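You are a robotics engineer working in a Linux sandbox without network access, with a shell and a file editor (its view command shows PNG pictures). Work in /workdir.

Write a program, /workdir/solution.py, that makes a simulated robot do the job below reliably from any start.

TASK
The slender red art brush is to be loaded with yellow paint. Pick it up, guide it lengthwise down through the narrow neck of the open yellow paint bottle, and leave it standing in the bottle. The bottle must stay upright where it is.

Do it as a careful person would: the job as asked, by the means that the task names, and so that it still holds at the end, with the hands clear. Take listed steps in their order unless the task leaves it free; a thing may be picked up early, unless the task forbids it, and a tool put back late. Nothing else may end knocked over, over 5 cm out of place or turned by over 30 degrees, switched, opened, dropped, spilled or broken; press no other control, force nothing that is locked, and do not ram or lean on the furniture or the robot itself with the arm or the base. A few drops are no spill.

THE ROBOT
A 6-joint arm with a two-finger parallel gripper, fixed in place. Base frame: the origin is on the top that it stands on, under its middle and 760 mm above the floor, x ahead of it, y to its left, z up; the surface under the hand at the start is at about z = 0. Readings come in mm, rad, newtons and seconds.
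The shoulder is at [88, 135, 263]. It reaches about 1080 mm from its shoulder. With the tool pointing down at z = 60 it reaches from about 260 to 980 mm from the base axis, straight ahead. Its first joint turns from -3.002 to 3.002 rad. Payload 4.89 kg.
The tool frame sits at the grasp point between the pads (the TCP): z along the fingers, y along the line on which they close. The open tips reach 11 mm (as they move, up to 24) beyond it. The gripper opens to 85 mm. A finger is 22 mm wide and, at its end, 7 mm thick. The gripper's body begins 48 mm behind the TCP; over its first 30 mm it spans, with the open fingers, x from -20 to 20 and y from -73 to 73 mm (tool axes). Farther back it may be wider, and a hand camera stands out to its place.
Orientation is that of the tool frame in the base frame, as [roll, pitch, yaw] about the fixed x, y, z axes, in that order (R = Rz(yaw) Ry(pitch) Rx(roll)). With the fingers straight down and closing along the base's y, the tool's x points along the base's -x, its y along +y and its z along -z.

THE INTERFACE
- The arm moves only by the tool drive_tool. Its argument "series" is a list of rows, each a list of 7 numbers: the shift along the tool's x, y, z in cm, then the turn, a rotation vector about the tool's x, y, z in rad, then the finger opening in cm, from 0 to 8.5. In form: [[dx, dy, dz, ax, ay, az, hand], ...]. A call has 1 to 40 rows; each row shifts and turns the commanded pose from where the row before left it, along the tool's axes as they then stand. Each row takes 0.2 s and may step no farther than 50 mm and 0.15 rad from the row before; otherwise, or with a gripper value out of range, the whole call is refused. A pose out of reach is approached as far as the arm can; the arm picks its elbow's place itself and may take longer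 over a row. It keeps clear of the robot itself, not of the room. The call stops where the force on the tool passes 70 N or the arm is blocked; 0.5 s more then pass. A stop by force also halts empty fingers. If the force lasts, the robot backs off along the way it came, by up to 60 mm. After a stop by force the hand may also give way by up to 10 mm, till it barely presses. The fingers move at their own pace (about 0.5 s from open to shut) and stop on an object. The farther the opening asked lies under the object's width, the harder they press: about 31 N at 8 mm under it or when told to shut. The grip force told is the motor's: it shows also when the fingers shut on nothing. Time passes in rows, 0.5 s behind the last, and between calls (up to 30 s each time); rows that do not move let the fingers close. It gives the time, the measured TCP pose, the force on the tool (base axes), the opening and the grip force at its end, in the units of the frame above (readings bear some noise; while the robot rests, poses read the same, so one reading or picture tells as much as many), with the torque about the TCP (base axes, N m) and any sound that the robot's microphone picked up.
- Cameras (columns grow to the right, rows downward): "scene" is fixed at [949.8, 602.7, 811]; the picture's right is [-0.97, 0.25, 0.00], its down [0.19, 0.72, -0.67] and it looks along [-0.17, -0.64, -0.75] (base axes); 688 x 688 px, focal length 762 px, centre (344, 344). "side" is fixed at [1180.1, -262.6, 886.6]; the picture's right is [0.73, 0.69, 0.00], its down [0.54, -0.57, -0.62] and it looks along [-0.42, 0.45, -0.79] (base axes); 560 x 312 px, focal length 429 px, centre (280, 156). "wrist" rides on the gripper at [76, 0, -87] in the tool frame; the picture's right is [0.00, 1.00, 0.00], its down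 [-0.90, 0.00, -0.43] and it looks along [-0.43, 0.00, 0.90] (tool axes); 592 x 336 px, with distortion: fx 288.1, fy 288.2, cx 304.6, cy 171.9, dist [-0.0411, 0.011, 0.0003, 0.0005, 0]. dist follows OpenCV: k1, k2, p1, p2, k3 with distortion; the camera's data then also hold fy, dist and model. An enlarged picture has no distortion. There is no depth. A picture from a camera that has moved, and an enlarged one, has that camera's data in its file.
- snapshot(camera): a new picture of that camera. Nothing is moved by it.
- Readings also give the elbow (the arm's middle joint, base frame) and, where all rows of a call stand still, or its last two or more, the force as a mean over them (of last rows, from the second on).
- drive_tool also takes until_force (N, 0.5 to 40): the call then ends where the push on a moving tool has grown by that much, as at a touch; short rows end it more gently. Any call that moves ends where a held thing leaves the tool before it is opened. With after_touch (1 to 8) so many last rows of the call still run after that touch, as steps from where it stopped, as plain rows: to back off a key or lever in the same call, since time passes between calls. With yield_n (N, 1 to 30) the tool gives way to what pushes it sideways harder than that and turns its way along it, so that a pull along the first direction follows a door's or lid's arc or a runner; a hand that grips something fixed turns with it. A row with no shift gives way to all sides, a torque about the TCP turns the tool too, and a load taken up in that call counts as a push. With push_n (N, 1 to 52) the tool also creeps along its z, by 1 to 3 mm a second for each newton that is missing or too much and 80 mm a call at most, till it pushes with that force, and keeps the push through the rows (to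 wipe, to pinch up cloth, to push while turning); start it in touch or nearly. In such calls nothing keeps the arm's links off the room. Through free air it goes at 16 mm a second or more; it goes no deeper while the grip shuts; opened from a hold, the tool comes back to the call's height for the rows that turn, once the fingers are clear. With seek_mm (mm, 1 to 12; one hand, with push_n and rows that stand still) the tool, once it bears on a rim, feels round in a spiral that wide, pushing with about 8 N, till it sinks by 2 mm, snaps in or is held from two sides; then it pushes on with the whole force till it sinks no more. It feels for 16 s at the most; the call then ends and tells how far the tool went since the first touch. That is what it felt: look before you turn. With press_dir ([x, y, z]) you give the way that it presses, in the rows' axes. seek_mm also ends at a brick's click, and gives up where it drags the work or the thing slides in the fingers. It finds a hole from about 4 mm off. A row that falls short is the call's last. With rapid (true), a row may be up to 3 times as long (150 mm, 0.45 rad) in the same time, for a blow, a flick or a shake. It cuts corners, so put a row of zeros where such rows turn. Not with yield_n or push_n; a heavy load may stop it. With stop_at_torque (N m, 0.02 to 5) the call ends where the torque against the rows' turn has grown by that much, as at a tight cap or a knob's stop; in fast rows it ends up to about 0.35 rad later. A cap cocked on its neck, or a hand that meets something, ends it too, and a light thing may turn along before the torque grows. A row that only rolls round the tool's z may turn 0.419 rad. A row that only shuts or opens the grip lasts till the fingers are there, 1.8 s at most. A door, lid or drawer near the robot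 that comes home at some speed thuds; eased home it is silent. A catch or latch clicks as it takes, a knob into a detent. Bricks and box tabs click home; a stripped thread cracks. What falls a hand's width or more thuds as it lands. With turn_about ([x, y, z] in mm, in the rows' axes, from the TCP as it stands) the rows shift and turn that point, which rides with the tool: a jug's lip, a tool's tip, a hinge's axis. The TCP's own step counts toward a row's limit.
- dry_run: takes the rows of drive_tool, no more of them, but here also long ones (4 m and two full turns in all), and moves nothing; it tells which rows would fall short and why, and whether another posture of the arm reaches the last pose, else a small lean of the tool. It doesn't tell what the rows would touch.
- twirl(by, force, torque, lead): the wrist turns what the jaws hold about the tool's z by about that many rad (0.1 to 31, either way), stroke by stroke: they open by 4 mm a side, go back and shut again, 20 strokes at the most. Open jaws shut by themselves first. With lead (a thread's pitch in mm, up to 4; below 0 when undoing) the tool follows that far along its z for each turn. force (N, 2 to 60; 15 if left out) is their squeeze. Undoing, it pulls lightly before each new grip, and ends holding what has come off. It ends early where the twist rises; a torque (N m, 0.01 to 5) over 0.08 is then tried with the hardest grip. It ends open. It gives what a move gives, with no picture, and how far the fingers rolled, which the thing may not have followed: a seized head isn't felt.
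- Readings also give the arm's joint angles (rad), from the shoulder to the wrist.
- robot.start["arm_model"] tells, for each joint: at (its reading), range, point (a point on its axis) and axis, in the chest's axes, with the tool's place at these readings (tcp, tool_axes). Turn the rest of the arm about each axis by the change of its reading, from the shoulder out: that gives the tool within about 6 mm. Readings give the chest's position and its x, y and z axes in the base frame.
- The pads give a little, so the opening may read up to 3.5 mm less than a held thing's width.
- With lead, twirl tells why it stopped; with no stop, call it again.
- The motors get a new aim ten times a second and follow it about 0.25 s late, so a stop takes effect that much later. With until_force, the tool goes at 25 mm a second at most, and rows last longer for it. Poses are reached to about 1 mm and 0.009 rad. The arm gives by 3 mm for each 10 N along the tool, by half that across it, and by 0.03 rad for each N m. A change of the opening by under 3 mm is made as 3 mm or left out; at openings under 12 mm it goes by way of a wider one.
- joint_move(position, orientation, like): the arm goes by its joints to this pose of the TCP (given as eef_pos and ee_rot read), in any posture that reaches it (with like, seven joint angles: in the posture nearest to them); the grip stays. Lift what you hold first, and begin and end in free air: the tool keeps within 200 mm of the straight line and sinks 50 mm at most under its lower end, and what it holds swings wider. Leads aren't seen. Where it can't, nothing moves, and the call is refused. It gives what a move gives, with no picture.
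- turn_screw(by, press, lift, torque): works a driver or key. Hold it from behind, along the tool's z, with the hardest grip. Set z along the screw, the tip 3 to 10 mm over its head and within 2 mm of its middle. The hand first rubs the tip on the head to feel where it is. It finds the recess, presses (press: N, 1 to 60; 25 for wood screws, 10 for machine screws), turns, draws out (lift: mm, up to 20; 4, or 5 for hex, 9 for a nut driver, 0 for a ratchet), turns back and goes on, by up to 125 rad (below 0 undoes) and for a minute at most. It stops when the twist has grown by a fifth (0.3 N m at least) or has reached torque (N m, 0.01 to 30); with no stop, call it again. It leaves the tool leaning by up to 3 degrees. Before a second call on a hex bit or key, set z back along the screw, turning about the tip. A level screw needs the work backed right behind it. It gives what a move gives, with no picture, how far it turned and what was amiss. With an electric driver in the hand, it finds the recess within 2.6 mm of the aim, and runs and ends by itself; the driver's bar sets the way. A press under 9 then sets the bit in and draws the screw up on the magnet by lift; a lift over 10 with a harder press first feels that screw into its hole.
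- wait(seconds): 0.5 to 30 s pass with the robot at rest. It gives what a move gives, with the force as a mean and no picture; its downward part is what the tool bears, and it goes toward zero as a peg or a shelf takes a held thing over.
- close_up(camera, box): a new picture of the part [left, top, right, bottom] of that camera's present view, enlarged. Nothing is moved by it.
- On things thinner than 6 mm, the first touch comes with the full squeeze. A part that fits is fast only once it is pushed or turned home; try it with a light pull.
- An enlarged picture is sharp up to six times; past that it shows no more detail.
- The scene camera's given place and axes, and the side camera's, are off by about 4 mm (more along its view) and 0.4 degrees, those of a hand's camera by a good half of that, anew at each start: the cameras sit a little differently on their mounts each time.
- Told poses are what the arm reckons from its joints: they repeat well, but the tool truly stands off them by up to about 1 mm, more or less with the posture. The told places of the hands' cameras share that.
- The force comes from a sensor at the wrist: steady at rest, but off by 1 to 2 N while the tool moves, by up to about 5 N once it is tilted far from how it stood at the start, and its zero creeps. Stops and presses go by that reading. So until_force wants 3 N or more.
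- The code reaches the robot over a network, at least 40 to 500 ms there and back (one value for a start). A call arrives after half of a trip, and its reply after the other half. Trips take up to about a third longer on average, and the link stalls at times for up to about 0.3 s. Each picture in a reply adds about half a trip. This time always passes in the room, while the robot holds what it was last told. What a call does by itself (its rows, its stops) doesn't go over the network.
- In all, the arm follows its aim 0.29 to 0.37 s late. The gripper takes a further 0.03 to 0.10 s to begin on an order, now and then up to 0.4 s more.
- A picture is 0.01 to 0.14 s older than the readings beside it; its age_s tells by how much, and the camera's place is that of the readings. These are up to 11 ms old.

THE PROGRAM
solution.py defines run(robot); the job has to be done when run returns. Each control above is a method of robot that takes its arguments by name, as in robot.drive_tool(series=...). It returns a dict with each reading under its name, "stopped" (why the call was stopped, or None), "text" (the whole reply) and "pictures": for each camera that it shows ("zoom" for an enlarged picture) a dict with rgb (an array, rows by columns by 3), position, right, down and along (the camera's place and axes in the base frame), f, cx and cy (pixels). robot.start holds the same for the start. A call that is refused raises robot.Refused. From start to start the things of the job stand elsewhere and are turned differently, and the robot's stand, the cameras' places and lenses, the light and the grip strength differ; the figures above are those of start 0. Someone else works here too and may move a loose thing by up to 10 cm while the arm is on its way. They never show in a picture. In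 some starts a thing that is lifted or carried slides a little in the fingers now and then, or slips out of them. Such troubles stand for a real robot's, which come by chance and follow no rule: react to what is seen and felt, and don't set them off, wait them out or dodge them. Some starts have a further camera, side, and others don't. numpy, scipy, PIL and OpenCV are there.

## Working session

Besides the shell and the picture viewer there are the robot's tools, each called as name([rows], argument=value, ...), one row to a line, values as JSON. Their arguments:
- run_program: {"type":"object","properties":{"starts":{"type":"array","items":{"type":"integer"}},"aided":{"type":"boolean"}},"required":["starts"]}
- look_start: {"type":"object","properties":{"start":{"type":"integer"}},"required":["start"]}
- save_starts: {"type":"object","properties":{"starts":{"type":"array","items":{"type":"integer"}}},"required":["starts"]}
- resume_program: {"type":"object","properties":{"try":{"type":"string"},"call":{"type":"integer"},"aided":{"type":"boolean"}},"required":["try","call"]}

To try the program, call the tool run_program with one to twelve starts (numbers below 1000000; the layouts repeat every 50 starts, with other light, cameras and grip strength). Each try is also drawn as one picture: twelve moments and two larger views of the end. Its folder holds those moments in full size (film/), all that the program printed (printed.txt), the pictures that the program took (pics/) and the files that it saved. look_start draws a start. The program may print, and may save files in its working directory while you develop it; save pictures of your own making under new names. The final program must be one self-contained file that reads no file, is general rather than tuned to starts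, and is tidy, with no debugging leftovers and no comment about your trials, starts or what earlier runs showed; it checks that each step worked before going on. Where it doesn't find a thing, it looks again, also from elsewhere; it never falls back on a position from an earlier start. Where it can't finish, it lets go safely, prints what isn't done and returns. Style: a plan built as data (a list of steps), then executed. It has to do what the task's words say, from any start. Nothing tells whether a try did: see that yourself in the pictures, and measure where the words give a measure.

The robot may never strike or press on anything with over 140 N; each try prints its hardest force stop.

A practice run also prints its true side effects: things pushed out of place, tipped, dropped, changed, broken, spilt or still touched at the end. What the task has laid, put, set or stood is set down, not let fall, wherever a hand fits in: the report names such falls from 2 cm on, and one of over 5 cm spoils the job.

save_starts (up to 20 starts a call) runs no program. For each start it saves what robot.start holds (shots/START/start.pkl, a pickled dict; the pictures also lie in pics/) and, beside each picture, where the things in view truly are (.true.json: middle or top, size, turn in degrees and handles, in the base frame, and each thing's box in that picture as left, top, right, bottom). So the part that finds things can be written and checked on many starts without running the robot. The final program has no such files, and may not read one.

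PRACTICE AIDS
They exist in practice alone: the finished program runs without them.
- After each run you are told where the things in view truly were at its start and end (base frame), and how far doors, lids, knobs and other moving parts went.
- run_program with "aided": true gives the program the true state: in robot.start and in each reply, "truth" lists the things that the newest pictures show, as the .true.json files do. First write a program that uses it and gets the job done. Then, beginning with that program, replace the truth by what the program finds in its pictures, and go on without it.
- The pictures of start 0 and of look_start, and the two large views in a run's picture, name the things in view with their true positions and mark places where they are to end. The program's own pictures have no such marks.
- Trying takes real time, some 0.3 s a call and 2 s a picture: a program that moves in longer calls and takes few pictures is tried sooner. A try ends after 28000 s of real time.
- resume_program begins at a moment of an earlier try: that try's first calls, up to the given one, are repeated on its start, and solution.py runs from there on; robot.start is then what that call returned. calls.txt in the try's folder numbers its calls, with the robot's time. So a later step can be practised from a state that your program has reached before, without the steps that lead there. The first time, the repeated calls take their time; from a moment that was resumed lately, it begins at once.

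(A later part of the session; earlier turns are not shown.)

```bash
cd /workdir && cat src/g_job.py
```

```text
# ---------------------------------------------------------------- the robot

class Hand:
    """Moves the tool and takes pictures."""

    def __init__(self, robot):
        self.robot = robot
        self.reading = robot.start
        self.opening = min(robot.start["grip_width"], 85.0)
        self.first_views = {name: View(name, p) for name, p in robot.start["pictures"].items()}
        self.fixed = [name for name in ("scene", "side") if name in self.first_views]
        self.mount = (self.first_views["wrist"].eye - self.pose[0]) @ self.pose[1]

    @property
    def pose(self):
        return (np.array(self.reading["eef_pos"], float),
                Rotation.from_euler("xyz", self.reading["ee_rot"]).as_matrix())

    @property
    def width(self):
        return self.reading["grip_width"]

    def follow(self, positions, axes, step=35.0, **options):
        """Go through poses in rows of at most step mm; tells why it stopped, or None."""
        positions, axes = np.r_[[self.pose[0]], positions], Rotation.from_matrix(np.r_[[self.pose[1]], axes])
        turns = (axes[:-1].inv() * axes[1:]).as_rotvec()
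        effort = np.maximum(length(np.diff(positions, axis=0)) / step, length(turns) / 0.12)
        marks = np.r_[0, np.cumsum(effort + 1e-6)]
        shares = np.interp(np.linspace(0, marks[-1], int(marks[-1]) + 2)[1:], marks, range(len(marks)))
        index = np.minimum(shares.astype(int), len(turns) - 1)
        part = (shares - index)[:, None]
        targets = positions[index] + part * (positions[index + 1] - positions[index])
        facings = (axes[index] * Rotation.from_rotvec(part * turns[index])).as_matrix()
        for first in range(0, len(targets), 40):
            (here, facing), rows = self.pose, []
            for target, new_facing in zip(targets[first:first + 40], facings[first:first + 40]):
                turn = Rotation.from_matrix(facing.T @ new_facing).as_rotvec()
                rows.append([*map(float, (target - here) @ facing / 10), *map(float, turn), self.opening / 10])
                here, facing = target, new_facing
            self.reading = self.robot.drive_tool(series=rows, **options)
            if self.reading["stopped"]:
                return self.reading["stopped"]
        return None

    def line(self, pose, step=25.0, **options):
        return self.follow([pose[0]], [pose[1]], step, **options)

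    def shift(self, offset, step=25.0, **options):
        return self.line((self.pose[0] + offset, self.pose[1]), step, **options)

    def set_opening(self, opening):
        self.opening = float(opening)
        self.reading = self.robot.drive_tool(series=[[0, 0, 0, 0, 0, 0, self.opening / 10]] * 2)

    def snapshot(self, camera):
        return View(camera, self.robot.snapshot(camera=camera)["pictures"][camera])

    def close_up(self, whole, points, margin):
        """An enlarged new picture of what whole shows within margin mm of points, or None."""
        pixels, inside = whole.project(points)
        if not np.any(inside):
            return None
        pad = margin * whole.focal[0] / length(np.mean(points, 0) - whole.eye)
        box = np.clip([pixels.min(0) - pad, pixels.max(0) + pad], 0, whole.size)
        reply = self.robot.close_up(camera=whole.camera, box=[int(c) for c in box.ravel()])
        return View(whole.camera, reply["pictures"]["zoom"])


# ---------------------------------------------------------------- the job

WORK_MIDDLE = np.array([700.0, 0.0, 0.0])
SEARCH_PLACES = [(800, 0), (500, 50), (1050, 50), (750, 300), (750, -300), (450, 350), (450, -300)]


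class Job:
    def __init__(self, robot):
        self.hand = Hand(robot)
        self.arm = Arm(robot.start)
        self.planner = Planner(self.arm)
        self.table = Table()
        self.last_looks = []
        self.mouth = None
        self.mouth_by_camera = {}
        self.mouth_sights = []
        self.brush = None
        self.grip = None
        self.held = None
        self.side = None
        self.tried_sides = []
        self.in_bottle = False
        self.seated = False

    # ------------------------------------------------ helpers

    def angles(self):
        return self.arm.joints(*self.hand.pose)[0]

    def eyes(self):
        """Places of the fixed cameras that have the mouth in their picture, with their worth."""
        views = [self.hand.first_views[name] for name in self.hand.fixed]
        return [(view.eye, 1.0 if view.camera == "scene" else 0.8) for view in views
                if view.project(self.mouth + np.outer([0, HOVER + 110], UP))[1].all()]

    def set_mouth(self, mouth):
        self.mouth = self.planner.mouth = mouth

    def check_hold(self):
        if self.held is not None and self.hand.width < 1.8:
            self.held = None
            raise StepFailed("the brush has slipped out of the fingers")

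    def check_move(self, stopped):
        self.check_hold()
        if stopped:
            raise StepFailed(f"a move was cut short ({stopped})")

    def travel(self, pose):
        way = self.planner.way(self.hand.pose, pose, self.hand.width, self.held)
        if way is None:
            raise StepFailed("there is no clear way for the arm")
        self.check_move(self.hand.follow(*way, step=40.0 if self.held is None else 28.0))

    def look_at(self, target, distance):
        """A hand camera picture of a place from a new viewpoint; a second one adds to the table's map."""
        pose = self.planner.looking_pose(target, distance, self.hand.mount, self.angles(), self.last_looks)
        if pose is None:
            return None
        self.hand.opening = 85.0
        self.travel(pose)
        first = self.hand.snapshot("wrist")
        self.check_move(self.hand.shift(STEREO_STEP * pose[1][:, 1]))
        second = self.hand.snapshot("wrist")
        self.table.add(Relief(first, second, beside_fingers(second, self.hand.pose)))
        if self.mouth is not None:
            self.table.settle(self.mouth)
            self.planner.table = self.table
        self.last_looks = self.last_looks[-3:] + [second]
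        return second

    def search_views(self):
        """New pictures of the table: by the fixed cameras, then by the hand from place to place."""
        for camera in self.hand.fixed:
            yield self.hand.snapshot(camera)
        for x, y in SEARCH_PLACES:
            view = self.look_at(np.array([x, y, 0.0]), 480.0)
            if view is not None:
                yield view
                yield self.hand.snapshot(self.hand.fixed[0])

    def mouth_in(self, whole, guess, half):
        zoom = self.hand.close_up(whole, [guess], half + 18)
        return None if zoom is None else fit_mouth(zoom, guess, half)

    def bottle_in(self, view, middle, half):
        guess, match = spot_bottle(view, middle, half)
        return self.mouth_in(view, guess, 30.0) if match > 0.45 else None

    def watch_bottle(self):
        """Look at the mouth with each fixed camera that has it in sight; fails if it has moved."""
        sights = []
        for camera in self.hand.fixed:
            whole, before = self.hand.first_views[camera], self.mouth_by_camera.get(camera)
            if self.planner.hidden(self.hand.pose, self.hand.width, whole.eye, [self.mouth]):
                continue
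            seen = self.mouth_in(whole, self.mouth if before is None else before, 22.0)
            if seen is None:
                seen = self.bottle_in(self.hand.snapshot(camera), self.mouth, 160.0)
            if seen is None:
                continue
            moved = length(seen - self.mouth) > 25 if before is None else length(seen - before) > 3
            if moved:
                self.set_mouth(seen if before is None else self.mouth + seen - before)
                self.mouth_by_camera, self.mouth_sights = {camera: seen}, []
                raise StepFailed("the bottle has been moved")
            self.mouth_by_camera[camera] = seen
            sights.append(Sight(camera, whole.eye, seen, None))
        return sights

    def recheck_brush(self):
        """Correct the brush's place by a hand camera picture; fails if it lies elsewhere."""
        view, (butt, along) = self.hand.snapshot("wrist"), self.brush
        trace = trace_handle(view, view.redness(), butt + HANDLE_LENGTH / 2 * along, along, UP)
        if trace is None or trace.match < HANDLE_MATCH:
            raise StepFailed("the brush no longer lies where it was seen")
        pinch = butt + self.grip.station * along
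        butt, along = trace.brush
        if trace.ferrule is not None:
            butt = trace.ferrule - HANDLE_LENGTH * along
        elif trace.seen[1] - trace.seen[0] < 150:
            butt = butt + (dot(pinch - butt, along) - self.grip.station) * along
        if length(butt + self.grip.station * along - pinch) > 12 or dot(along, self.brush.along) < np.cos(6 * DEG):
            raise StepFailed("the brush has been moved")
        self.brush = Brush(butt, along)

    def touch_table(self, pose):
        """Come down gently from just above a pose in which the fingers stand on the table."""
        touched = self.hand.line((pose[0] - 3 * UP, pose[1]), 1.0, until_force=3.0)
        if touched and self.hand.pose[0][2] > pose[0][2] + 3.5:
            return False
        self.hand.shift((0.4 if touched else pose[0][2] - self.hand.pose[0][2]) * UP)
        return True

    def over_grasp(self, height):
        position, axes = grasp_pose(self.brush, self.grip)
        return position + height * UP, axes

    def pinch(self):
        """Come down the last of the way and shut the fingers; tells whether they hold the brush."""
        if self.hand.line(self.over_grasp(4), 5.0, until_force=5.0):
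            return False
        self.recheck_brush()
        if not self.touch_table(self.over_grasp(0)):
            return False
        self.hand.set_opening(0)
        return 2.0 < self.hand.width < np.interp(self.grip.station, *HANDLE_WIDTHS) + 3

    def take(self, grip):
        """Come down on the brush, looking again on the way, then pinch and lift it."""
        self.grip, self.hand.opening = grip, grip.opening
        self.travel(self.over_grasp(APPROACH))
        self.watch_bottle()
        self.recheck_brush()
        self.check_move(self.hand.line(self.over_grasp(45), 15.0))
        self.recheck_brush()
        if not self.pinch():
            self.planner.poor_spots.append(self.brush.butt + grip.station * self.brush.along)
            self.hand.set_opening(grip.opening)
            raise StepFailed("the fingers did not get the brush between them")
        self.held, self.tried_sides, self.seated = held_by(grip), [], False
        self.check_move(self.hand.shift(self.planner.lift(self.hand.pose, self.held), 12.0))

    def lay_down(self):
        """Lay the held brush on a free part of the table and lift the hand off it."""
        place = self.planner.resting_place(self.grip, balance_point(in_base(self.held, *self.hand.pose)))
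        if place is None:
            raise StepFailed("there is no free place for the brush")
        position, axes = grasp_pose(place, self.grip._replace(skew=0.0))
        self.travel((position + 45 * UP, axes))
        self.check_move(self.hand.line((position + 5 * UP, axes), 12.0))
        self.touch_table((position, axes))
        self.held, self.brush = None, place
        self.hand.set_opening(24)
        self.hand.shift(70 * UP, 15.0)

    def measure_aim(self):
        """Fit the held brush and the mouth to new pictures; tells whether a fixed camera saw both."""
        pose = self.hand.pose
        expected = in_base(self.held, *pose)
        fixed_sights = self.watch_bottle()
        views = [self.hand.close_up(self.hand.first_views[sight.camera], brush_points(expected, 3), 35)
                 for sight in fixed_sights]
        lines, ferrules = [], []
        for view in filter(None, views + [self.hand.snapshot("wrist")]):
            trace = find_upheld_brush(view, expected)
            if trace is not None and trace.match > HANDLE_MATCH:
                butt, along = trace.brush
                lines += [Sight(view.camera, view.eye, butt + s * along, pose) for s in trace.seen]
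                if trace.ferrule is not None:
                    ferrules.append(Sight(view.camera, view.eye, trace.ferrule, pose))
        if not any(sight.camera == "wrist" for sight in lines):
            raise StepFailed("the hand camera does not see the brush between the fingers")
        nominal = held_by(self.grip)
        held, mouth, misfit = fit_aim(self.held, nominal.butt + self.grip.station * nominal.along,
                                      self.mouth_sights + fixed_sights, lines, ferrules)
        if misfit > 4.5:
            raise StepFailed("the cameras disagree about the brush and the mouth")
        self.held = held
        self.set_mouth(mouth)
        return len(lines) > 2

    def tip(self):
        brush = in_base(self.held, *self.hand.pose)
        return brush.butt + BRUSH_LENGTH * brush.along

    def over_mouth(self, height):
        """The pose that hangs the brush on the bottle's axis with its tip at a height."""
        return hanging_pose(self.held, self.side[0], self.mouth * [1, 1, 0] + height * UP)

    def off_axis(self):
        """How far the brush's line passes from the middle of the mouth."""
        brush = in_base(self.held, *self.hand.pose)
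        return length(np.cross(self.mouth - brush.butt, brush.along))

    def touch_bottom(self):
        """Sink until the bristles are felt to touch, keeping the fingers off the rim."""
        spare = self.hand.pose[0][2] - FINGER_DROP - RIM_HEIGHT
        touched = self.hand.shift(-min(spare, self.tip()[2] + 6) * UP, 1.5, until_force=3.0)
        self.check_hold()
        if self.tip()[2] > BOTTLE_FLOOR + (24 if touched else 12):
            raise StepFailed("the bristles do not reach the bottom")
        self.seated = True

    def back_off(self):
        """After a failure: draw a held brush out of the bottle, or lift the empty hand."""
        height = self.hand.pose[0][2]
        if self.held is not None and self.in_bottle:
            self.hand.shift((RIM_HEIGHT + HOVER - self.tip()[2]) * UP, 10.0)
        elif self.held is None and height < APPROACH:
            self.hand.shift((APPROACH - height + 20) * UP, 15.0)
        self.in_bottle = False

    def give_up(self):
        """Put a held brush down, if need be just below the hand, and let go."""
        if self.held is None:
            return
        try:
            self.lay_down()
        except StepFailed:
            self.hand.shift((5 - min(self.tip()[2], self.hand.pose[0][2] - FINGER_DROP)) * UP, 5.0, until_force=4.0)
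            self.hand.set_opening(44)
            self.hand.shift(100 * UP)

    # ------------------------------------------------ steps

    def find_bottle(self):
        for view in self.search_views():
            mouth = self.bottle_in(view, WORK_MIDDLE, 620.0)
            if mouth is not None:
                self.set_mouth(mouth)
                self.mouth_by_camera = {} if view.camera == "wrist" else {view.camera: mouth}
                return
        raise StepFailed("no camera sees the open yellow bottle")

    def find_brush(self):
        def guesses():
            if self.brush is not None:
                yield self.brush
            for view in self.search_views():
                trace = find_lying_brush(view, WORK_MIDDLE, 620.0)
                if trace is not None:
                    yield trace.brush

        for guess in guesses():
            middle = guess.butt + BRUSH_LENGTH / 2 * guess.along
            view = self.look_at(middle, 330.0)
            trace = view and find_lying_brush(view, middle, 240.0)
            if trace and trace.match > 0.75 and trace.seen[1] - trace.seen[0] > 145:
                self.brush = trace.brush
                return
        raise StepFailed("no camera sees the red brush on the table")

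    def survey(self):
        view = self.look_at(self.mouth, 400.0)
        mouth = view and self.bottle_in(view, self.mouth, 160.0)
        if mouth is None:
            raise StepFailed("the hand camera does not see the bottle's mouth")
        if length(mouth - self.mouth) > 25:
            self.mouth_by_camera = {}
        self.set_mouth(mouth)
        self.look_at(self.brush.butt, 530.0)
        if self.planner.dipping_grip(self.brush, self.eyes()) is None:
            self.look_at((2 * balance_point(self.brush) + WORK_MIDDLE) / 3, 530.0)

    def arrange_brush(self):
        if self.planner.dipping_grip(self.brush, self.eyes()):
            return
        for grip in self.planner.shifting_grips(self.brush):
            if self.planner.resting_place(grip, balance_point(self.brush)):
                self.take(grip)
                self.lay_down()
                self.find_brush()
                return
        raise StepFailed("the brush cannot be reached where it lies")

    def pick_up(self):
        grip = self.planner.dipping_grip(self.brush, self.eyes())
        if grip is None:
            raise StepFailed("the end of the handle cannot be reached")
        self.take(grip)

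    def bring_to_bottle(self):
        sides = self.planner.dipping_sides(self.held, self.eyes(), self.angles())
        if not sides or len(self.tried_sides) > 3:
            self.lay_down()
            raise StepFailed("the brush has to be taken afresh")
        fresh = [s for s in sides if all(np.cos(s[0] - a) < np.cos(18 * DEG) for a in self.tried_sides)]
        self.side = (fresh or sides)[0]
        self.tried_sides.append(self.side[0])
        self.travel(hanging_pose(self.held, self.side[0], sighting_tip(self.mouth, *self.side)))
        view = self.hand.snapshot("wrist")
        seen = self.mouth_in(view, self.mouth, 25.0)
        if seen is None:
            self.watch_bottle()
            raise StepFailed("the hand camera does not see the bottle's mouth")
        self.mouth_sights = [Sight("wrist", view.eye, seen, self.hand.pose)]
        self.measure_aim()

    def aim(self):
        position, axes = self.over_mouth(RIM_HEIGHT + HOVER)
        raised = np.r_[self.hand.pose[0][:2], position[2] + 5]
        self.check_move(self.hand.follow([raised, position], [axes, axes], 20.0))
        for height in (HOVER - 4, HOVER - 8, HOVER - 10):
            if not self.measure_aim() and len(self.tried_sides) < 3:
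                raise StepFailed("no fixed camera sees the brush over the mouth")
            if self.off_axis() < 3.0:
                return
            self.check_move(self.hand.line(self.over_mouth(RIM_HEIGHT + height), 10.0))
        raise StepFailed("the brush does not settle over the mouth")

    def lower(self):
        self.in_bottle = True
        for height in (RIM_HEIGHT + 6, RIM_HEIGHT - 35, 70.0, BOTTLE_FLOOR + 22):
            self.check_move(self.hand.line(self.over_mouth(height), 5.0, until_force=4.0))
            if height == RIM_HEIGHT - 35:
                self.measure_aim()
            if self.off_axis() > 8:
                raise StepFailed("the brush is not in the middle of the neck")
        self.touch_bottom()

    def release(self):
        self.hand.set_opening(44)
        self.held, self.in_bottle = None, False
        self.check_move(self.hand.shift(withdrawal(self.side[0]), 15.0))

    def confirm(self):
        standing = Brush(self.mouth * [1, 1, 0] + (BOTTLE_FLOOR + BRUSH_LENGTH) * UP, -UP)
        for camera in ["wrist"] + self.hand.fixed:
            whole = self.hand.snapshot(camera)
            zoom = self.hand.close_up(whole, [standing.butt, self.mouth], 45)
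            mouth = zoom and fit_mouth(zoom, self.mouth, 22.0)
            trace = zoom and find_upheld_brush(zoom, standing)
            if mouth is not None and trace is not None:
                butt, along = trace.brush
                beside = abs(dot(mouth - butt, unit(np.cross(along, butt - zoom.eye))))
                if beside < MOUTH_RADIUS and length(butt - standing.butt) < 45:
                    return
        raise StepFailed("the brush is not seen standing in the bottle")

    def reseat(self):
        """Take a brush that slipped into the bottle by its handle and set it down properly."""
        if self.seated:
            return
        held = held_by(self.grip)
        position, axes = hanging_pose(held, self.side[0], self.mouth * [1, 1, 0] + (BOTTLE_FLOOR + 6) * UP)
        position -= 15 * heading(self.side[0])
        self.hand.opening = 60.0
        self.travel((position + withdrawal(self.side[0]), axes))
        self.check_move(self.hand.line((position, axes), 5.0, until_force=4.0))
        self.hand.set_opening(0)
        self.held = held
        self.check_move(self.hand.shift(30 * UP, 6.0))
        self.touch_bottom()
        self.release()
        self.confirm()

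    def clear_away(self):
        self.hand.shift(30 * heading(self.side[0]) + 100 * UP)


Step = namedtuple("Step", "name action if_failed if_let_go")

PLAN = [
    Step("find the bottle", Job.find_bottle, "find the bottle", None),
    Step("find the brush", Job.find_brush, "find the brush", None),
    Step("survey the table", Job.survey, "find the bottle", None),
    Step("lay the brush ready", Job.arrange_brush, "find the brush", None),
    Step("pick up the brush", Job.pick_up, "find the brush", None),
    Step("bring it to the bottle", Job.bring_to_bottle, "bring it to the bottle", "check that it stands"),
    Step("aim at the mouth", Job.aim, "bring it to the bottle", "let go"),
    Step("lower it to the bottom", Job.lower, "bring it to the bottle", "let go"),
    Step("let go", Job.release, "check that it stands", None),
    Step("check that it stands", Job.confirm, "find the bottle", None),
    Step("set it down if it fell in", Job.reseat, "let go", None),
    Step("clear the hand away", Job.clear_away, "clear the hand away", None),
]
MOST_FAILURES = 14


def run(robot):
    job = Job(robot)
    names = [step.name for step in PLAN]
    index = failures = 0
    while index < len(PLAN):
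        step = PLAN[index]
        try:
            step.action(job)
            index += 1
        except (StepFailed, robot.Refused) as problem:
            print(f"{step.name}: {problem}")
            failures += 1
            job.back_off()
            if failures > MOST_FAILURES:
                job.give_up()
                print("Not done:", ", ".join(names[index:]))
                return
            index = names.index(step.if_let_go if step.if_let_go and job.held is None else step.if_failed)
    print("The brush stands in the yellow paint bottle.")
```

```bash
cd /workdir && cat src/c_arm.py src/d_table.py src/f_aim.py
```

```text
# ---------------------------------------------------------------- the arm

def tool_axes(azimuth, lean):
    """Tool axes with level jaws: x (the camera's side) toward azimuth, z leaning that way."""
    azimuth, lean = np.broadcast_arrays(azimuth, lean)
    h, c, s = heading(azimuth), np.cos(lean)[..., None], np.sin(lean)[..., None]
    x, z = c * h + s * UP, s * h - c * UP
    return np.stack([x, np.cross(z, x), z], -1)


def hand_balls(opening):
    """Balls (x, y, z, radius) in the tool frame that cover the hand; the fingers come first."""
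    y = opening / 2
    side = [(-5, y + 4, 18, 7), (5, y + 4, 18, 7), (0, y + 6, 2, 12), (0, y + 8, -16, 15),
            (0, 14 + 0.8 * y, -34, 20), (0, 32 + 0.45 * y, -50, 20), (0, 48 + 0.15 * y, -68, 18)]
    both = [(x, s * y, z, r) for x, y, z, r in side for s in (-1, 1)]
    body = [(0, 0, -75, 36), (0, 0, -110, 43), (0, 0, -150, 44), (0, 0, -195, 44), (0, 0, -255, 46),
            (-46, 0, -92, 28), (55, 0, -115, 16), (82, 0, -96, 27)]
    return np.array(both + body, float)


FINGER_BALLS = 8


class Arm:
    """Kinematics of the arm in the posture in which it starts: elbow up, wrist down."""

    def __init__(self, start):
        model = start["arm_model"]
        chest = np.array(start["chest position"], float)
        base, shoulder, _, elbow, wrist1, wrist2, wrist3 = np.array(model["point"], float)
        side = np.array(model["axis"][1], float)

        def span(a, b):
            return length(b - a - dot(b - a, side) * side)

        self.pivot = base + chest
        self.upper, self.fore = span(shoulder, elbow), span(elbow, wrist1)
        self.sideways = [dot(p - base, side) for p in (shoulder, wrist1, wrist2)]
        self.link = abs(dot(wrist3 - wrist2, np.array(model["axis"][5], float)))
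        self.tool = dot(np.array(model["tcp"], float) - wrist2, np.array(model["axis"][6], float))
        self.limits = np.delete(np.array(model["range"], float), 2, 0)

    def joints(self, position, axes):
        """Joint angles for poses, and the room (mm) left to the nearest bound of the reach."""
        x, z = axes[..., 0], axes[..., 2]
        wrist = position - self.tool * z - self.pivot
        radius = length(wrist[..., :2])
        pan = azimuth_of(wrist) - np.arcsin(np.minimum(self.sideways[2] / radius, 1))
        out, left = heading(pan), heading(pan + np.pi / 2)
        swivel = np.arccos(np.clip(dot(z, left), -1, 1))
        pitch = np.arctan2(-dot(z, out), -z[..., 2])
        link = np.cos(pitch)[..., None] * out - np.sin(pitch)[..., None] * UP
        ahead, above = dot(wrist - self.link * link, out), (wrist - self.link * link)[..., 2]
        far = np.hypot(ahead, above)
        cosine = (far ** 2 - self.upper ** 2 - self.fore ** 2) / (2 * self.upper * self.fore)
        bend = np.arccos(np.clip(cosine, -1, 1))
        lift = np.arctan2(ahead, above) - np.arctan2(self.fore * np.sin(bend),
                                                     self.upper + self.fore * np.cos(bend))
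        roll = np.arctan2(dot(x, np.cross(link, z)), -dot(x, link))
        angles = np.stack([pan, lift, bend, lift + bend - pitch, swivel, roll], -1)
        slack = np.minimum(angles - self.limits[:, 0], self.limits[:, 1] - angles)
        room = np.min([self.upper + self.fore - far, radius - self.sideways[2] - 40,
                       400 * slack.min(-1) - 10, 200 * (np.sin(swivel) - 0.3)], 0)
        return angles, room

    def skeleton(self, angles):
        """Tool position, tool axes and the points where the links meet."""
        pan, lift, bend, tilt, swivel, roll = (a[..., None] for a in np.moveaxis(angles, -1, 0))
        out, left = heading(pan[..., 0]), heading(pan[..., 0] + np.pi / 2)

        def ray(from_up):
            return np.sin(from_up) * out + np.cos(from_up) * UP

        elbow = self.pivot + self.upper * ray(lift)
        fore_end = elbow + self.fore * ray(lift + bend)
        link = ray(lift + bend - tilt + np.pi / 2)
        z = np.sin(swivel) * ray(lift + bend - tilt + np.pi) + np.cos(swivel) * left
        x = np.sin(roll) * np.cross(link, z) - np.cos(roll) * link
        upper_side, fore_side, wrist_side = (d * left for d in self.sideways)
        wrist = fore_end + wrist_side + self.link * link
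        points = dict(shoulder=self.pivot + upper_side, upper_end=elbow + upper_side,
                      elbow=elbow + fore_side, fore_end=fore_end + fore_side,
                      wrist2=fore_end + wrist_side, wrist=wrist, left=left, link=link)
        return wrist + self.tool * z, np.stack([x, np.cross(z, x), z], -1), points

    def balls(self, angles, opening):
        """Centres and radii of balls round the hand and the links, and how many are the hand's."""
        position, axes, at = self.skeleton(angles)
        hand = hand_balls(opening)
        centres = [position[..., None, :] + np.einsum("...ij,kj->...ki", axes, hand[:, :3])]
        radii = [hand[:, 3]]
        links = [(at["wrist"] + 25 * at["link"], at["wrist2"] - 25 * at["link"], 4, 48),
                 (at["wrist2"], at["fore_end"] - 25 * at["left"], 5, 50),
                 (at["fore_end"], at["elbow"], 8, 50),
                 (at["upper_end"], at["shoulder"], 7, 66)]
        for a, b, count, radius in links:
            centres.append(np.moveaxis(np.linspace(a, b, count), 0, -2))
            radii.append(np.full(count, radius))
        return np.concatenate(centres, -2), np.concatenate(radii), len(hand)


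# ---------------------------------------------------------------- the table and what stands on it

STEREO_STEP = 40.0


def beside_fingers(view, pose):
    """1 where a hand camera picture is not covered by the open fingers, else 0."""
    mask = np.ones(view.rgb.shape[:2], np.uint8)
    outline = [(38, 15), (54, 15), (85, -70), (38, -70)]
    for side in (-1, 1):
        corners = [(x, side * y, z) for x in (-13, 13) for y, z in outline]
        pixels = view.project(pose[0] + np.array(corners) @ pose[1].T)[0]
        cv2.fillConvexPoly(mask, cv2.convexHull(pixels.astype(np.int32)), 0)
    return mask.astype(np.float32)


class Relief:
    """Heights of what two hand camera pictures, taken a level step apart, both show."""

    PIXEL = 1.5
    HALF = np.array([660.0, 420.0])

    def __init__(self, first, second, mask):
        self.eye = first.eye
        self.middle = first.eye - first.axes[2] * first.eye[2] / first.axes[2, 2]
        step = (second.eye - first.eye) * [1, 1, 0]
        self.frame = np.array([unit(step), np.cross(UP, unit(step))])
        ground = plane_grid(self.middle, *self.frame, *self.HALF, self.PIXEL)
        parallax, known = self.match(first, second, mask, ground)
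        distance, nearest = ndimage.distance_transform_edt(~known, return_indices=True)
        parallax = parallax[tuple(nearest)]
        heights = self.eye[2] * parallax / np.maximum(length(step) + parallax, 1)

        # Thin things are told by their colour: the brush is left out, a pencil is a low thing.
        red = first.sample(first.redness(), ground)[0] > 0.3
        red &= ~ndimage.binary_dilation(ndimage.binary_opening(red, iterations=6), iterations=20)
        raised = (heights > 11) & ~ndimage.binary_dilation(red, iterations=4)
        raised = ndimage.binary_dilation(ndimage.binary_opening(raised, iterations=7), iterations=8, mask=raised)
        yellow = ndimage.binary_dilation(first.sample(first.yellowness(), ground)[0] > 0.6, iterations=2)
        filled = ndimage.maximum_filter(ndimage.minimum_filter(heights * raised, 4), 31)
        heights = np.select([raised, yellow], [filled, 8.0], np.minimum(heights, 0))
        self.heights = np.where(ndimage.binary_erosion(distance < 16, iterations=14), heights, np.nan)

    def match(self, first, second, mask, ground):
        """The parallax (mm) of the two pictures laid out on the table, and where it is known."""
        images, shown = [], []
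        for seed, view in enumerate((first, second)):
            inside = view.sample(mask, ground)[0] > 0.9
            image = np.dstack([view.sample(channel, ground)[0] for channel in view.channels()])
            filler = np.random.default_rng(seed).integers(90, 110, image.shape)
            images.append(np.where(inside[..., None], image, filler).astype(np.uint8))
            shown.append(ndimage.binary_erosion(inside, iterations=4))
        matcher = cv2.StereoSGBM_create(minDisparity=-22, numDisparities=64, blockSize=5, P1=600, P2=3600,
                                        disp12MaxDiff=1, uniquenessRatio=5, speckleWindowSize=80,
                                        speckleRange=2, preFilterCap=31, mode=cv2.STEREO_SGBM_MODE_HH)
        shift = matcher.compute(*images) / 16
        rows, columns = np.indices(shift.shape)
        partner = np.clip(columns - np.round(shift).astype(int), 0, shift.shape[1] - 1)
        return shift * self.PIXEL, (shift > -22) & shown[0] & shown[1][rows, partner]

    def behind(self, points):
        """The height of what was seen in line with each point; nan where that is not known."""
        sight = points - self.eye
        ground = self.eye + sight * (self.eye[2] / np.maximum(-sight[..., 2:], 1))
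        pixel = ((ground - self.middle) @ self.frame.T + self.HALF) / self.PIXEL
        return ndimage.map_coordinates(self.heights, np.moveaxis(pixel[..., ::-1], -1, 0), order=0, cval=np.nan)


class Table:
    """The table's outline and the free room over it; unseen room counts as taken up to cup height."""

    CELL = 8.0
    ORIGIN = np.array([100.0, -600.0, 4.0])
    SHAPE = (170, 165, 22)
    UNSEEN_HEIGHT = 105.0

    def __init__(self):
        self.points = self.ORIGIN + self.CELL * np.stack(np.indices(self.SHAPE), -1)
        self.free = np.zeros(self.SHAPE, bool)
        self.suspect = self.points[..., 2] < self.UNSEEN_HEIGHT
        self.top_votes = np.zeros(self.SHAPE[:2])
        self.inland = self.gap = None

    def add(self, relief):
        seen = relief.behind(self.points)
        self.free |= self.points[..., 2] > seen
        self.suspect |= np.abs(self.points[..., 2] - seen) < self.CELL
        self.top_votes += 1.0 * (np.abs(seen[..., 0]) < 40) - 1.5 * (seen[..., 0] < -200)

    def settle(self, mouth):
        """Work out the distances to the table's edge and to things other than the bottle."""
        top = ndimage.binary_opening(self.top_votes > 0, iterations=2)
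        top = ndimage.binary_fill_holes(ndimage.binary_closing(top, iterations=4))
        self.inland = ndimage.distance_transform_edt(top) * self.CELL
        taken = self.suspect & ~self.free & (length((self.points - mouth)[..., :2]) > 48)
        parts, _ = ndimage.label(taken)
        taken &= np.isin(parts, parts[:, :, 0]) & (np.bincount(parts.ravel())[parts] > 13)
        self.gap = ndimage.distance_transform_edt(~taken) * self.CELL - self.CELL / 2

    def cells(self, points):
        return np.moveaxis((points - self.ORIGIN) / self.CELL, -1, 0)

    def to_edge(self, points):
        return ndimage.map_coordinates(self.inland, self.cells(points)[:2], order=1)

    def to_things(self, points):
        gap = ndimage.map_coordinates(self.gap, self.cells(points), order=1, mode="nearest")
        return np.hypot(np.maximum(gap, 0), np.maximum(points[..., 2] - self.points[0, 0, -1, 2], 0))


def to_bottle(points, mouth):
    """Distance of points from the bottle under mouth."""
    radius, height = length((points - mouth)[..., :2]), points[..., 2]
    body = np.hypot(np.maximum(radius - 26, 0), np.maximum(height - 128, 0))
    neck = np.hypot(np.maximum(radius - 16, 0), np.maximum(height - RIM_HEIGHT, 0))
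    return np.minimum(body, neck)

# ---------------------------------------------------------------- aiming

Sight = namedtuple("Sight", "camera eye point pose")


def fit_aim(expected, pinch, mouth_sights, line_sights, ferrule_sights):
    """The held brush (tool frame), the mouth and the worst misfit in units of its spread.

    Each camera's mounting error is fitted as well, so that it drops out of the offset between
    brush and mouth.  The brush is known to run through the point pinch between the pads.
    """
    cameras = sorted({s.camera for s in mouth_sights + line_sights})
    frame = np.array([expected.along, EY, np.cross(expected.along, EY)])
    station = dot(pinch - expected.butt, expected.along)
    spreads = [15.0, 0.5, 2.0, 2 * DEG, 10 * DEG, 40.0, 40.0, 1.0]
    for camera in cameras:
        spreads += [2.0] * 3 + [0.25 * DEG] * 3 if camera == "wrist" else [4.5] * 3 + [0.45 * DEG] * 3

    def unpack(scaled):
        x = scaled * spreads
        along = unit(np.r_[1, x[3:5]] @ frame)
        butt = pinch + x[1:3] @ frame[1:] + (x[0] - station) * along
        return Brush(butt, along), mouth_sights[-1].point + x[5:8], dict(zip(cameras, x[8:].reshape(-1, 2, 3)))

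    def misfits(scaled):
        held, mouth, errors = unpack(scaled)

        def ray(sight):
            shift, turn = errors[sight.camera] @ sight.pose[1].T if sight.camera == "wrist" else errors[sight.camera]
            way = unit(sight.point - sight.eye)
            return sight.eye + shift, unit(way + np.cross(turn, way))

        out = [scaled]
        for sight in mouth_sights:
            eye, way = ray(sight)
            out.append(np.cross(mouth - eye, way) / 0.6)
        for sight in line_sights:
            (eye, way), brush = ray(sight), in_base(held, *sight.pose)
            out.append([dot(brush.butt - eye, unit(np.cross(way, brush.along))) / 0.5])
        for sight in ferrule_sights:
            (eye, way), brush = ray(sight), in_base(held, *sight.pose)
            lengthwise = unit(brush.along - dot(brush.along, way) * way)
            out.append([dot(brush.butt + HANDLE_LENGTH * brush.along - eye, lengthwise) / 2.0])
        return np.concatenate(out)

    fit = optimize.least_squares(misfits, np.zeros(len(spreads)))
    held, mouth, _ = unpack(fit.x)
    return held, mouth, np.abs(fit.fun[5:]).max()
```

```bash
cd /workdir && cat src/e_plan.py; cat dev/hooks.py
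```

```text
# ---------------------------------------------------------------- choosing poses and ways

Grip = namedtuple("Grip", "station skew flip lean opening")
APPROACH = 110.0
HOVER = 24.0


def brush_points(brush, count=16):
    stations = np.linspace(0, BRUSH_LENGTH, count)[:, None]
    return brush.butt[..., None, :] + stations * brush.along[..., None, :]


def balance_point(brush):
    return brush.butt + BALANCE_STATION * brush.along


def in_base(held, position, axes):
    """A brush given in the tool frame, as it is in the base frame."""
    return Brush(position + axes @ held.butt, axes @ held.along)


def grasp_pose(brush, grip):
    """The pose in which the fingers stand on the table on both sides of the brush."""
    azimuth = azimuth_of(brush.along) + grip.skew + grip.flip
    axes = tool_axes(azimuth, grip.lean)
    corner = -PAD_HALF_WIDTH * np.clip(grip.lean / (30 * DEG), -1, 1)
    ahead = corner * np.cos(grip.lean) + TIP_REACH * np.sin(grip.lean)
    height = TIP_REACH * np.cos(grip.lean) + PAD_HALF_WIDTH * np.abs(np.sin(grip.lean))
    place = (brush.butt + np.asarray(grip.station)[..., None] * brush.along) * [1, 1, 0]
    return place - ahead[..., None] * heading(azimuth) + height[..., None] * UP, axes


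def swung(brush, grip, share=1.0):
    """The brush as it lies when the closing fingers have turned it into line with them."""
    station = np.asarray(grip.station)[..., None]
    along = heading(azimuth_of(brush.along) + share * grip.skew)
    return Brush(brush.butt + station * (brush.along - along), along)


def held_by(grip):
    """Where a grip is expected to hold the brush, in the tool frame."""
    lying = Brush(BRUSH_REST_HEIGHT * UP, EX)
    position, axes = grasp_pose(lying, grip._replace(skew=0.0))
    return Brush((lying.butt - position) @ axes, lying.along @ axes)


def hanging_pose(held, azimuth, tip):
    """The pose that hangs the brush upright with its tip at a point, the hand toward azimuth."""
    axes = tool_axes(azimuth, np.arctan2(held.along[2], held.along[0]) - np.pi / 2)
    axes = Rotation.from_rotvec(np.cross(axes @ held.along, -UP)).as_matrix() @ axes
    return tip - axes @ (held.butt + BRUSH_LENGTH * held.along), axes


def sighting_tip(mouth, azimuth, side):
    """Where the brush hangs beside the bottle while the hand camera looks at the mouth."""
    return mouth + 85 * heading(azimuth) + 40 * side * heading(azimuth + np.pi / 2) - 25 * UP


def withdrawal(azimuth):
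    """The shift that takes the open hand off the standing brush."""
    return 90 * heading(azimuth) + 40 * UP


def straight(start, goal, count):
    """Poses along a straight line, without the first."""
    share = np.linspace(0, 1, count + 1)[1:, None]
    turn = Rotation.from_matrix(goal[1] @ start[1].T).as_rotvec()
    return start[0] + share * (goal[0] - start[0]), Rotation.from_rotvec(share * turn).as_matrix() @ start[1]


def dislike(distance, scale):
    return np.exp(-np.clip(distance, -3 * scale, 30 * scale) / scale)


class Planner:
    """Chooses poses that are within reach and clear of the table, the things and the arm."""

    def __init__(self, arm):
        self.arm = arm
        self.table = None
        self.mouth = None
        self.poor_spots = []

    def to_obstacles(self, points):
        if self.table is None:
            return points[..., 2] - RIM_HEIGHT - 20
        return np.minimum(self.table.to_things(points), to_bottle(points, self.mouth) - 6)

    def judge(self, position, axes, opening, held=None):
        """The room left in the reach and the smallest gap to anything, for each pose."""
        angles, room = self.arm.joints(position, axes)
        centres, radii, hand = self.arm.balls(angles, opening)
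        gaps = [self.to_obstacles(centres) - radii,
                (centres[..., 2] - radii - 6)[..., FINGER_BALLS:],
                length(centres - [0, 0, 100])[..., :hand] - radii[:hand] - 230]
        near_links = length(centres[..., :hand - 5, None, :] - centres[..., None, -13:, :])
        gaps.append((near_links - radii[:hand - 5, None] - radii[-13:]).min(-1) - 10)
        if held is not None:
            gaps.append(self.to_obstacles(brush_points(in_base(held, position, axes))) - 5)
        return room, np.concatenate(gaps, -1).min(-1)

    def worst(self, poses, opening, held=None):
        return np.min([self.judge(*pose, opening, held) for pose in poses], 0)

    def grip_cost(self, brush, grips):
        """How awkward it is to come down on the brush with each grip; inf where it cannot be done."""
        position, axes = grasp_pose(brush, grips)
        room, gap = self.worst([(position + h * UP, axes) for h in (0, 30, 70, APPROACH)],
                               np.max(grips.opening))
        at_rest = np.minimum(self.to_obstacles(brush_points(brush)), 8)
        for share in (0.3, 0.65, 1.0):
            swing = self.to_obstacles(brush_points(swung(brush, grips, share)))
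            gap = np.where((swing < at_rest - 1).any(-1), -1, gap)
        pinch = brush.butt + np.asarray(grips.station)[..., None] * brush.along
        for spot in self.poor_spots:
            gap = np.where(length(pinch - spot) < 15, -1, gap)
        cost = 2 * dislike(room, 15) + 2 * dislike(gap, 10) + (grips.skew / (20 * DEG)) ** 2
        return np.where((room > 3) & (gap > 0), cost, np.inf)

    def dipping_grip(self, brush, eyes):
        """A grip at the end of the handle with which the brush can be dipped, or None."""
        skew, lean = combinations(np.array([0, -7, 7, -14, 14]) * DEG, np.array([40, 45, 35, 30]) * DEG)
        cost = self.grip_cost(brush, Grip(DIP_STATION, skew, 0.0, lean, 24.0))
        cost += ((lean - 40 * DEG) / (15 * DEG)) ** 2
        for i in np.argsort(cost)[:np.isfinite(cost).sum()]:
            grip = Grip(DIP_STATION, skew[i], 0.0, lean[i], 24.0)
            if self.dipping_sides(held_by(grip), eyes):
                return grip
        return None

    def shifting_grips(self, brush):
        """Grips for laying the brush down elsewhere, the best first."""
        station, skew, flip, lean = combinations(np.arange(13.0, 196.0, 14.0), np.arange(-63, 64, 7) * DEG,
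                                                 [0, np.pi], np.arange(-24, 57, 8) * DEG)
        opening = np.round(20 + 24 * np.abs(np.tan(skew)))
        handle_in_view = np.where(flip == 0, HANDLE_LENGTH - station, station) > 40
        cost = np.full(len(station), np.inf)
        for width in np.unique(opening):
            at = (opening == width) & handle_in_view
            cost[at] = self.grip_cost(brush, Grip(station[at], skew[at], flip[at], lean[at], width))
        cost += ((station - BALANCE_STATION) / 60) ** 2 + (lean / (45 * DEG)) ** 2 + (lean < -20 * DEG)
        return [Grip(station[i], skew[i], flip[i], lean[i], opening[i])
                for i in np.argsort(cost)[:min(np.isfinite(cost).sum(), 6)]]

    def lift(self, pose, held):
        """The shift that takes a brush off the table: straight up, or away from what is near it."""
        aside = np.r_[[0 * UP], 25 * heading(np.arange(0, 360, 45) * DEG)]
        axes = np.broadcast_to(pose[1], (len(aside), 3, 3))
        room, gap = self.worst([(pose[0] + share * aside + h * UP, axes)
                                for share, h in ((0.5, 22), (1, 45), (1, 90))], 6.0, held)
        return aside[np.argmin(dislike(room, 3) + dislike(gap, 8) + length(aside) / 200)] + 45 * UP

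    def resting_place(self, grip, near):
        """A free place where a grip can lay the brush and a dipping grip can take it, or None."""
        x, y, azimuth = combinations(np.arange(400.0, 1000.0, 25.0), np.arange(-400.0, 401.0, 25.0),
                                     np.arange(-180, 180, 15) * DEG)
        along = heading(azimuth)
        middle = np.stack([x, y, np.full(len(x), BRUSH_REST_HEIGHT)], -1)
        points = brush_points(Brush(middle - BRUSH_LENGTH / 2 * along, along), 10)
        space = np.minimum(self.to_obstacles(points), self.table.to_edge(points) - 25).min(-1)
        fit = space > 12
        places = Brush(points[fit, 0], along[fit])
        if not fit.any():
            return None
        cost = 3 * dislike(space[fit], 25) + length(middle[fit] - near) / 300
        for taking in (grip._replace(skew=0.0, opening=24.0), Grip(DIP_STATION, 0.0, 0.0, 40 * DEG, 24.0)):
            position, axes = grasp_pose(places, taking)
            room, gap = self.worst([(position + h * UP, axes) for h in (0, APPROACH)], 24.0)
            cost += np.where((room > 10) & (gap > 5), 2 * dislike(room, 30) + 2 * dislike(gap, 20), np.inf)
        best = np.argmin(cost)
        return Brush(places.butt[best], places.along[best]) if np.isfinite(cost[best]) else None

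    def hidden(self, pose, opening, eye, points):
        """Whether the robot in each pose comes between an eye and any of some points."""
        centres, radii, _ = self.arm.balls(self.arm.joints(*pose)[0], opening)
        sight = (np.asarray(points) - eye)[..., None, :, :]
        centres = (centres - eye)[..., :, None, :]
        share = np.clip(dot(centres, sight) / dot(sight, sight), 0, 1)
        return (length(centres - share[..., None] * sight) < radii[:, None] + 4).any((-1, -2))

    def dipping_sides(self, held, eyes, angles=None):
        """Sides (azimuth, hand) from which the brush can be dipped under a fixed camera's eye."""
        azimuth, side = combinations(np.arange(-180, 180, 5) * DEG, [-1, 1])
        bottom = self.mouth * [1, 1, 0] + (BOTTLE_FLOOR + 6) * UP
        hover = hanging_pose(held, azimuth, self.mouth + HOVER * UP)
        beside = sighting_tip(self.mouth, azimuth, side[:, None])
        sighting = hanging_pose(held, azimuth, beside)
        deep = hanging_pose(held, azimuth, bottom + 25 * UP)
        room, gap = np.minimum(self.worst([hover, deep, (deep[0] + withdrawal(azimuth), deep[1])], 6.0),
                               self.judge(*sighting, 6.0, held))
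        room = np.minimum(room, self.arm.joints(*hanging_pose(held, azimuth, bottom))[1])
        watched = self.mouth + np.array([0, HOVER + 60, HOVER + 120])[:, None] * UP
        view = np.zeros(len(azimuth))
        for eye, worth in eyes:
            crossing = np.abs(np.sin(azimuth - azimuth_of(eye - self.mouth)))
            clear = ~self.hidden(hover, 6.0, eye, watched) & ~self.hidden(sighting, 6.0, eye, watched[:1])
            view = np.maximum(view, worth * crossing * clear)
        cost = 4 * (1 - view) ** 2 + 2 * dislike(room, 15) + dislike(gap, 15)
        cost += 1.5 * dislike(self.table.to_edge(beside), 70)
        if angles is not None:
            cost += 0.1 * np.abs(self.arm.joints(*hover)[0] - angles).sum(-1)
        cost[(room < 4) | (gap < 0)] = np.inf
        return [(azimuth[i], side[i]) for i in np.argsort(cost)[:np.isfinite(cost).sum()]]

    def looking_pose(self, target, wanted, mount, angles, avoid):
        """The first of two poses that look down on target from about wanted mm, unlike the views in avoid."""
        azimuth, lean, distance = combinations(np.arange(-180, 180, 15) * DEG,
                                               np.arange(-45, 31, 15) * DEG, np.arange(330.0, 540.0, 50.0))
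        axes = tool_axes(azimuth, lean)
        sight, jaws = axes @ [-np.sin(13 * DEG), 0, np.cos(13 * DEG)], axes[..., 1]
        eye = target - (distance - target[2] / 2)[:, None] * sight - STEREO_STEP / 2 * jaws
        position = eye - axes @ mount
        room, gap = self.worst([(position, axes), (position + STEREO_STEP * jaws, axes)], 85.0)
        cost = 4 * (1 + sight[:, 2]) + np.abs(distance - wanted) / 250 + dislike(room, 15) + dislike(gap, 15)
        cost += 0.1 * np.abs(self.arm.joints(position, axes)[0] - angles).sum(-1)
        for view in avoid:
            cost += 3 * dislike(length(eye - view.eye) + 200 * length(np.cross(jaws, view.axes[0])), 100)
        cost[(room < 8) | (gap < 5) | (position[:, 2] < RIM_HEIGHT + 70)] = np.inf
        best = np.argmin(cost)
        return (position[best], axes[best]) if np.isfinite(cost[best]) else None

    def way(self, start, goal, opening, held):
        """Poses from start to goal: up, across by the joints and down; None if nothing is clear."""
        ends = self.worst([start, goal], opening, held)
        best, best_cost = None, np.inf
        for height, pull in product((70, 130, 200, 270, 340, 410), (0, 40, 110)):
            corners = []
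            for position, axes in (start, goal):
                raised = position + max(height - position[2], 0) * UP
                if self.arm.joints(raised, axes)[1] < 15:
                    raised = raised - pull * unit(position * [1, 1, 0])
                corners.append((raised, axes))
            first, last = (self.arm.joints(*corner)[0] for corner in corners)
            across = self.arm.skeleton(np.linspace(first, last, 41)[1:])[:2]
            legs = [straight(start, corners[0], 12), across, straight(corners[1], goal, 12)]
            position, axes = (np.concatenate(part) for part in zip(*legs))
            room, gap = self.judge(position, axes, opening, held)
            steps = length(np.diff(position, axis=0, prepend=[start[0]])) + 1
            cost = steps @ (1 + 30 * dislike(gap, 15))
            if held is not None:
                points = brush_points(in_base(held, position, axes), 3)
                if points[12:-12, :, 2].min() < 25:
                    continue
                cost += 3 * steps @ dislike(self.table.to_edge(points[:, 1]), 40)
            if room.min() > min(ends[0], 3) - 1 and gap.min() > min(ends[1], 0) - 2 and cost < best_cost:
                best, best_cost = (position, axes), cost
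        return best


# ======== development hooks ========
import pickle, time
np.set_printoptions(precision=1, suppress=True, linewidth=200)
_T = {}; _S = dict(job=None, step='', rows=None)
import builtins
def print(*a):
    with open('log.txt', 'a') as f: builtins.print(*a, file=f)
    if not str(a[0]).startswith((' ', 'STEP')): builtins.print(*a)
def _truth(r):
    for t in r.get('truth') or []: _T[t['name']] = t
class _Proxy:
    def __init__(s, robot):
        s._r = robot; s.Refused = robot.Refused; s.start = dict(robot.start); s.n = 0; _truth(robot.start)
        if NO_SIDE: s.start['pictures'] = {k: v for k, v in robot.start['pictures'].items() if k != 'side'}
        if DROP: _S['rows'] = int(np.random.default_rng(int(time.time() * 1e3) + int(s.start['pictures']['scene']['rgb'].sum())).integers(*DROP))
    def __getattr__(s, k):
        f = getattr(s._r, k)
        def g(**kw):
            j = _S['job']
            if k == 'drive_tool' and _S['rows'] is not None and j and j.held is not None and _S['step'] in DROP_STEP and kw['series'][0][6] == 0:
                n = _S['rows']; _S['rows'] -= len(kw['series'])
                if _S['rows'] < 0:
                    _S['rows'] = None; rows = kw['series']
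                    kw = dict(series=rows[:n] + [rows[n][:6] + [2.0], [0] * 6 + [2.0], [0] * 6 + [2.0]])
                    r = f(**kw); s.n += 1; print('  TEST DROP in', _S['step'], r['eef_pos'], r['stopped']); kw = dict(series=[[0] * 7] * 2)
            r = f(**kw); s.n += 1; _truth(r)
            if k == 'drive_tool':
                print('  #%d drive t=%.0f' % (s.n, r['t']), len(kw['series']), r['eef_pos'], 'w', r['grip_width'], 'F', r['ft_force'], (r['stopped'] or '')[:60], r.get('sound', '') or '')
            else:
                p = list(r['pictures'].values())[0]
                pickle.dump((kw, p, dict(_T), j and j.hand.pose), open('v%03d_%s_%s.pkl' % (s.n, k[:4], kw['camera']), 'wb'))
            return r
        return g
def _wrap(name, post):
    f = getattr(Job, name)
    def g(self, *a):
        try: out = f(self, *a)
        finally: post(self)
        return out
    setattr(Job, name, g); return g
def _brush_err(j, b):
    t = _T.get('art brush')
    if t is None or b is None: return ''
    return 'centre err %s true yaw %s z %s' % (b.butt + 112.5 * b.along - t['centre'], t['yaw'], t['foot_top_z'])
def _after_aim(j):
    if j.held is None: return
    b = in_base(j.held, *j.hand.pose); n = held_by(j.grip); t = _T.get('yellow paint bottle')
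    print('  AIM #%d off %.1f tip %s pitch %.1f yaw %.1f slide %.1f mouth %s' % (j.hand.robot.n, j.off_axis(), j.tip(), (np.arctan2(j.held.along[2], j.held.along[0]) - j.grip.lean) / DEG, j.held.along[1] / DEG, dot(j.held.butt - n.butt, n.along), j.mouth), _brush_err(j, b), '' if t is None else 'mouth err %s' % (j.mouth - t['centre'])[:2])
_wrap('measure_aim', _after_aim)
_wrap('recheck_brush', lambda j: print('  LOOK #%d' % j.hand.robot.n, j.brush.butt, '%.1f' % (azimuth_of(j.brush.along) / DEG), _brush_err(j, j.brush)))
_take = Job.take
def take(j, g):
    print('  GRIP st %.0f skew %.0f flip %.0f lean %.0f open %.0f' % (g.station, g.skew / DEG, g.flip / DEG, g.lean / DEG, g.opening), 'room,gap', np.array(j.planner.judge(*grasp_pose(j.brush, g), g.opening)))
    return _take(j, g)
Job.take = take
def _dump_map(j):
    T = j.table
    if T.gap is None or j.brush is None: return
    np.savez_compressed('map%03d.npz' % j.hand.robot.n, free=T.free, suspect=T.suspect, votes=T.top_votes, mouth=j.mouth, brush=np.array(j.brush))
_fa = fit_aim
def fit_aim(*a):
    r = _fa(*a); print('  FIT mouth', [s.camera for s in a[2]], 'lines', [s.camera for s in a[3][::2]], 'ferrule', [s.camera for s in a[4]], 'misfit %.1f' % r[2]); return r
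def _logged(st):
    def g(j):
        _S['job'] = j; _S['step'] = st.name; t0 = time.process_time()
        print('STEP', st.name)
        if st.name == 'lay the brush ready': _dump_map(j)
        st.action(j)
        if st.name == 'find the brush': print('  FOUND', j.brush.butt, '%.1f' % (azimuth_of(j.brush.along) / DEG), _brush_err(j, j.brush))
        if st.name == 'bring it to the bottle': print('  side', j.side[0] / DEG, j.side[1])
    return st._replace(action=g)
PLAN[:] = [_logged(st) for st in PLAN]
_run = run
def run(robot): _run(_Proxy(robot))
```

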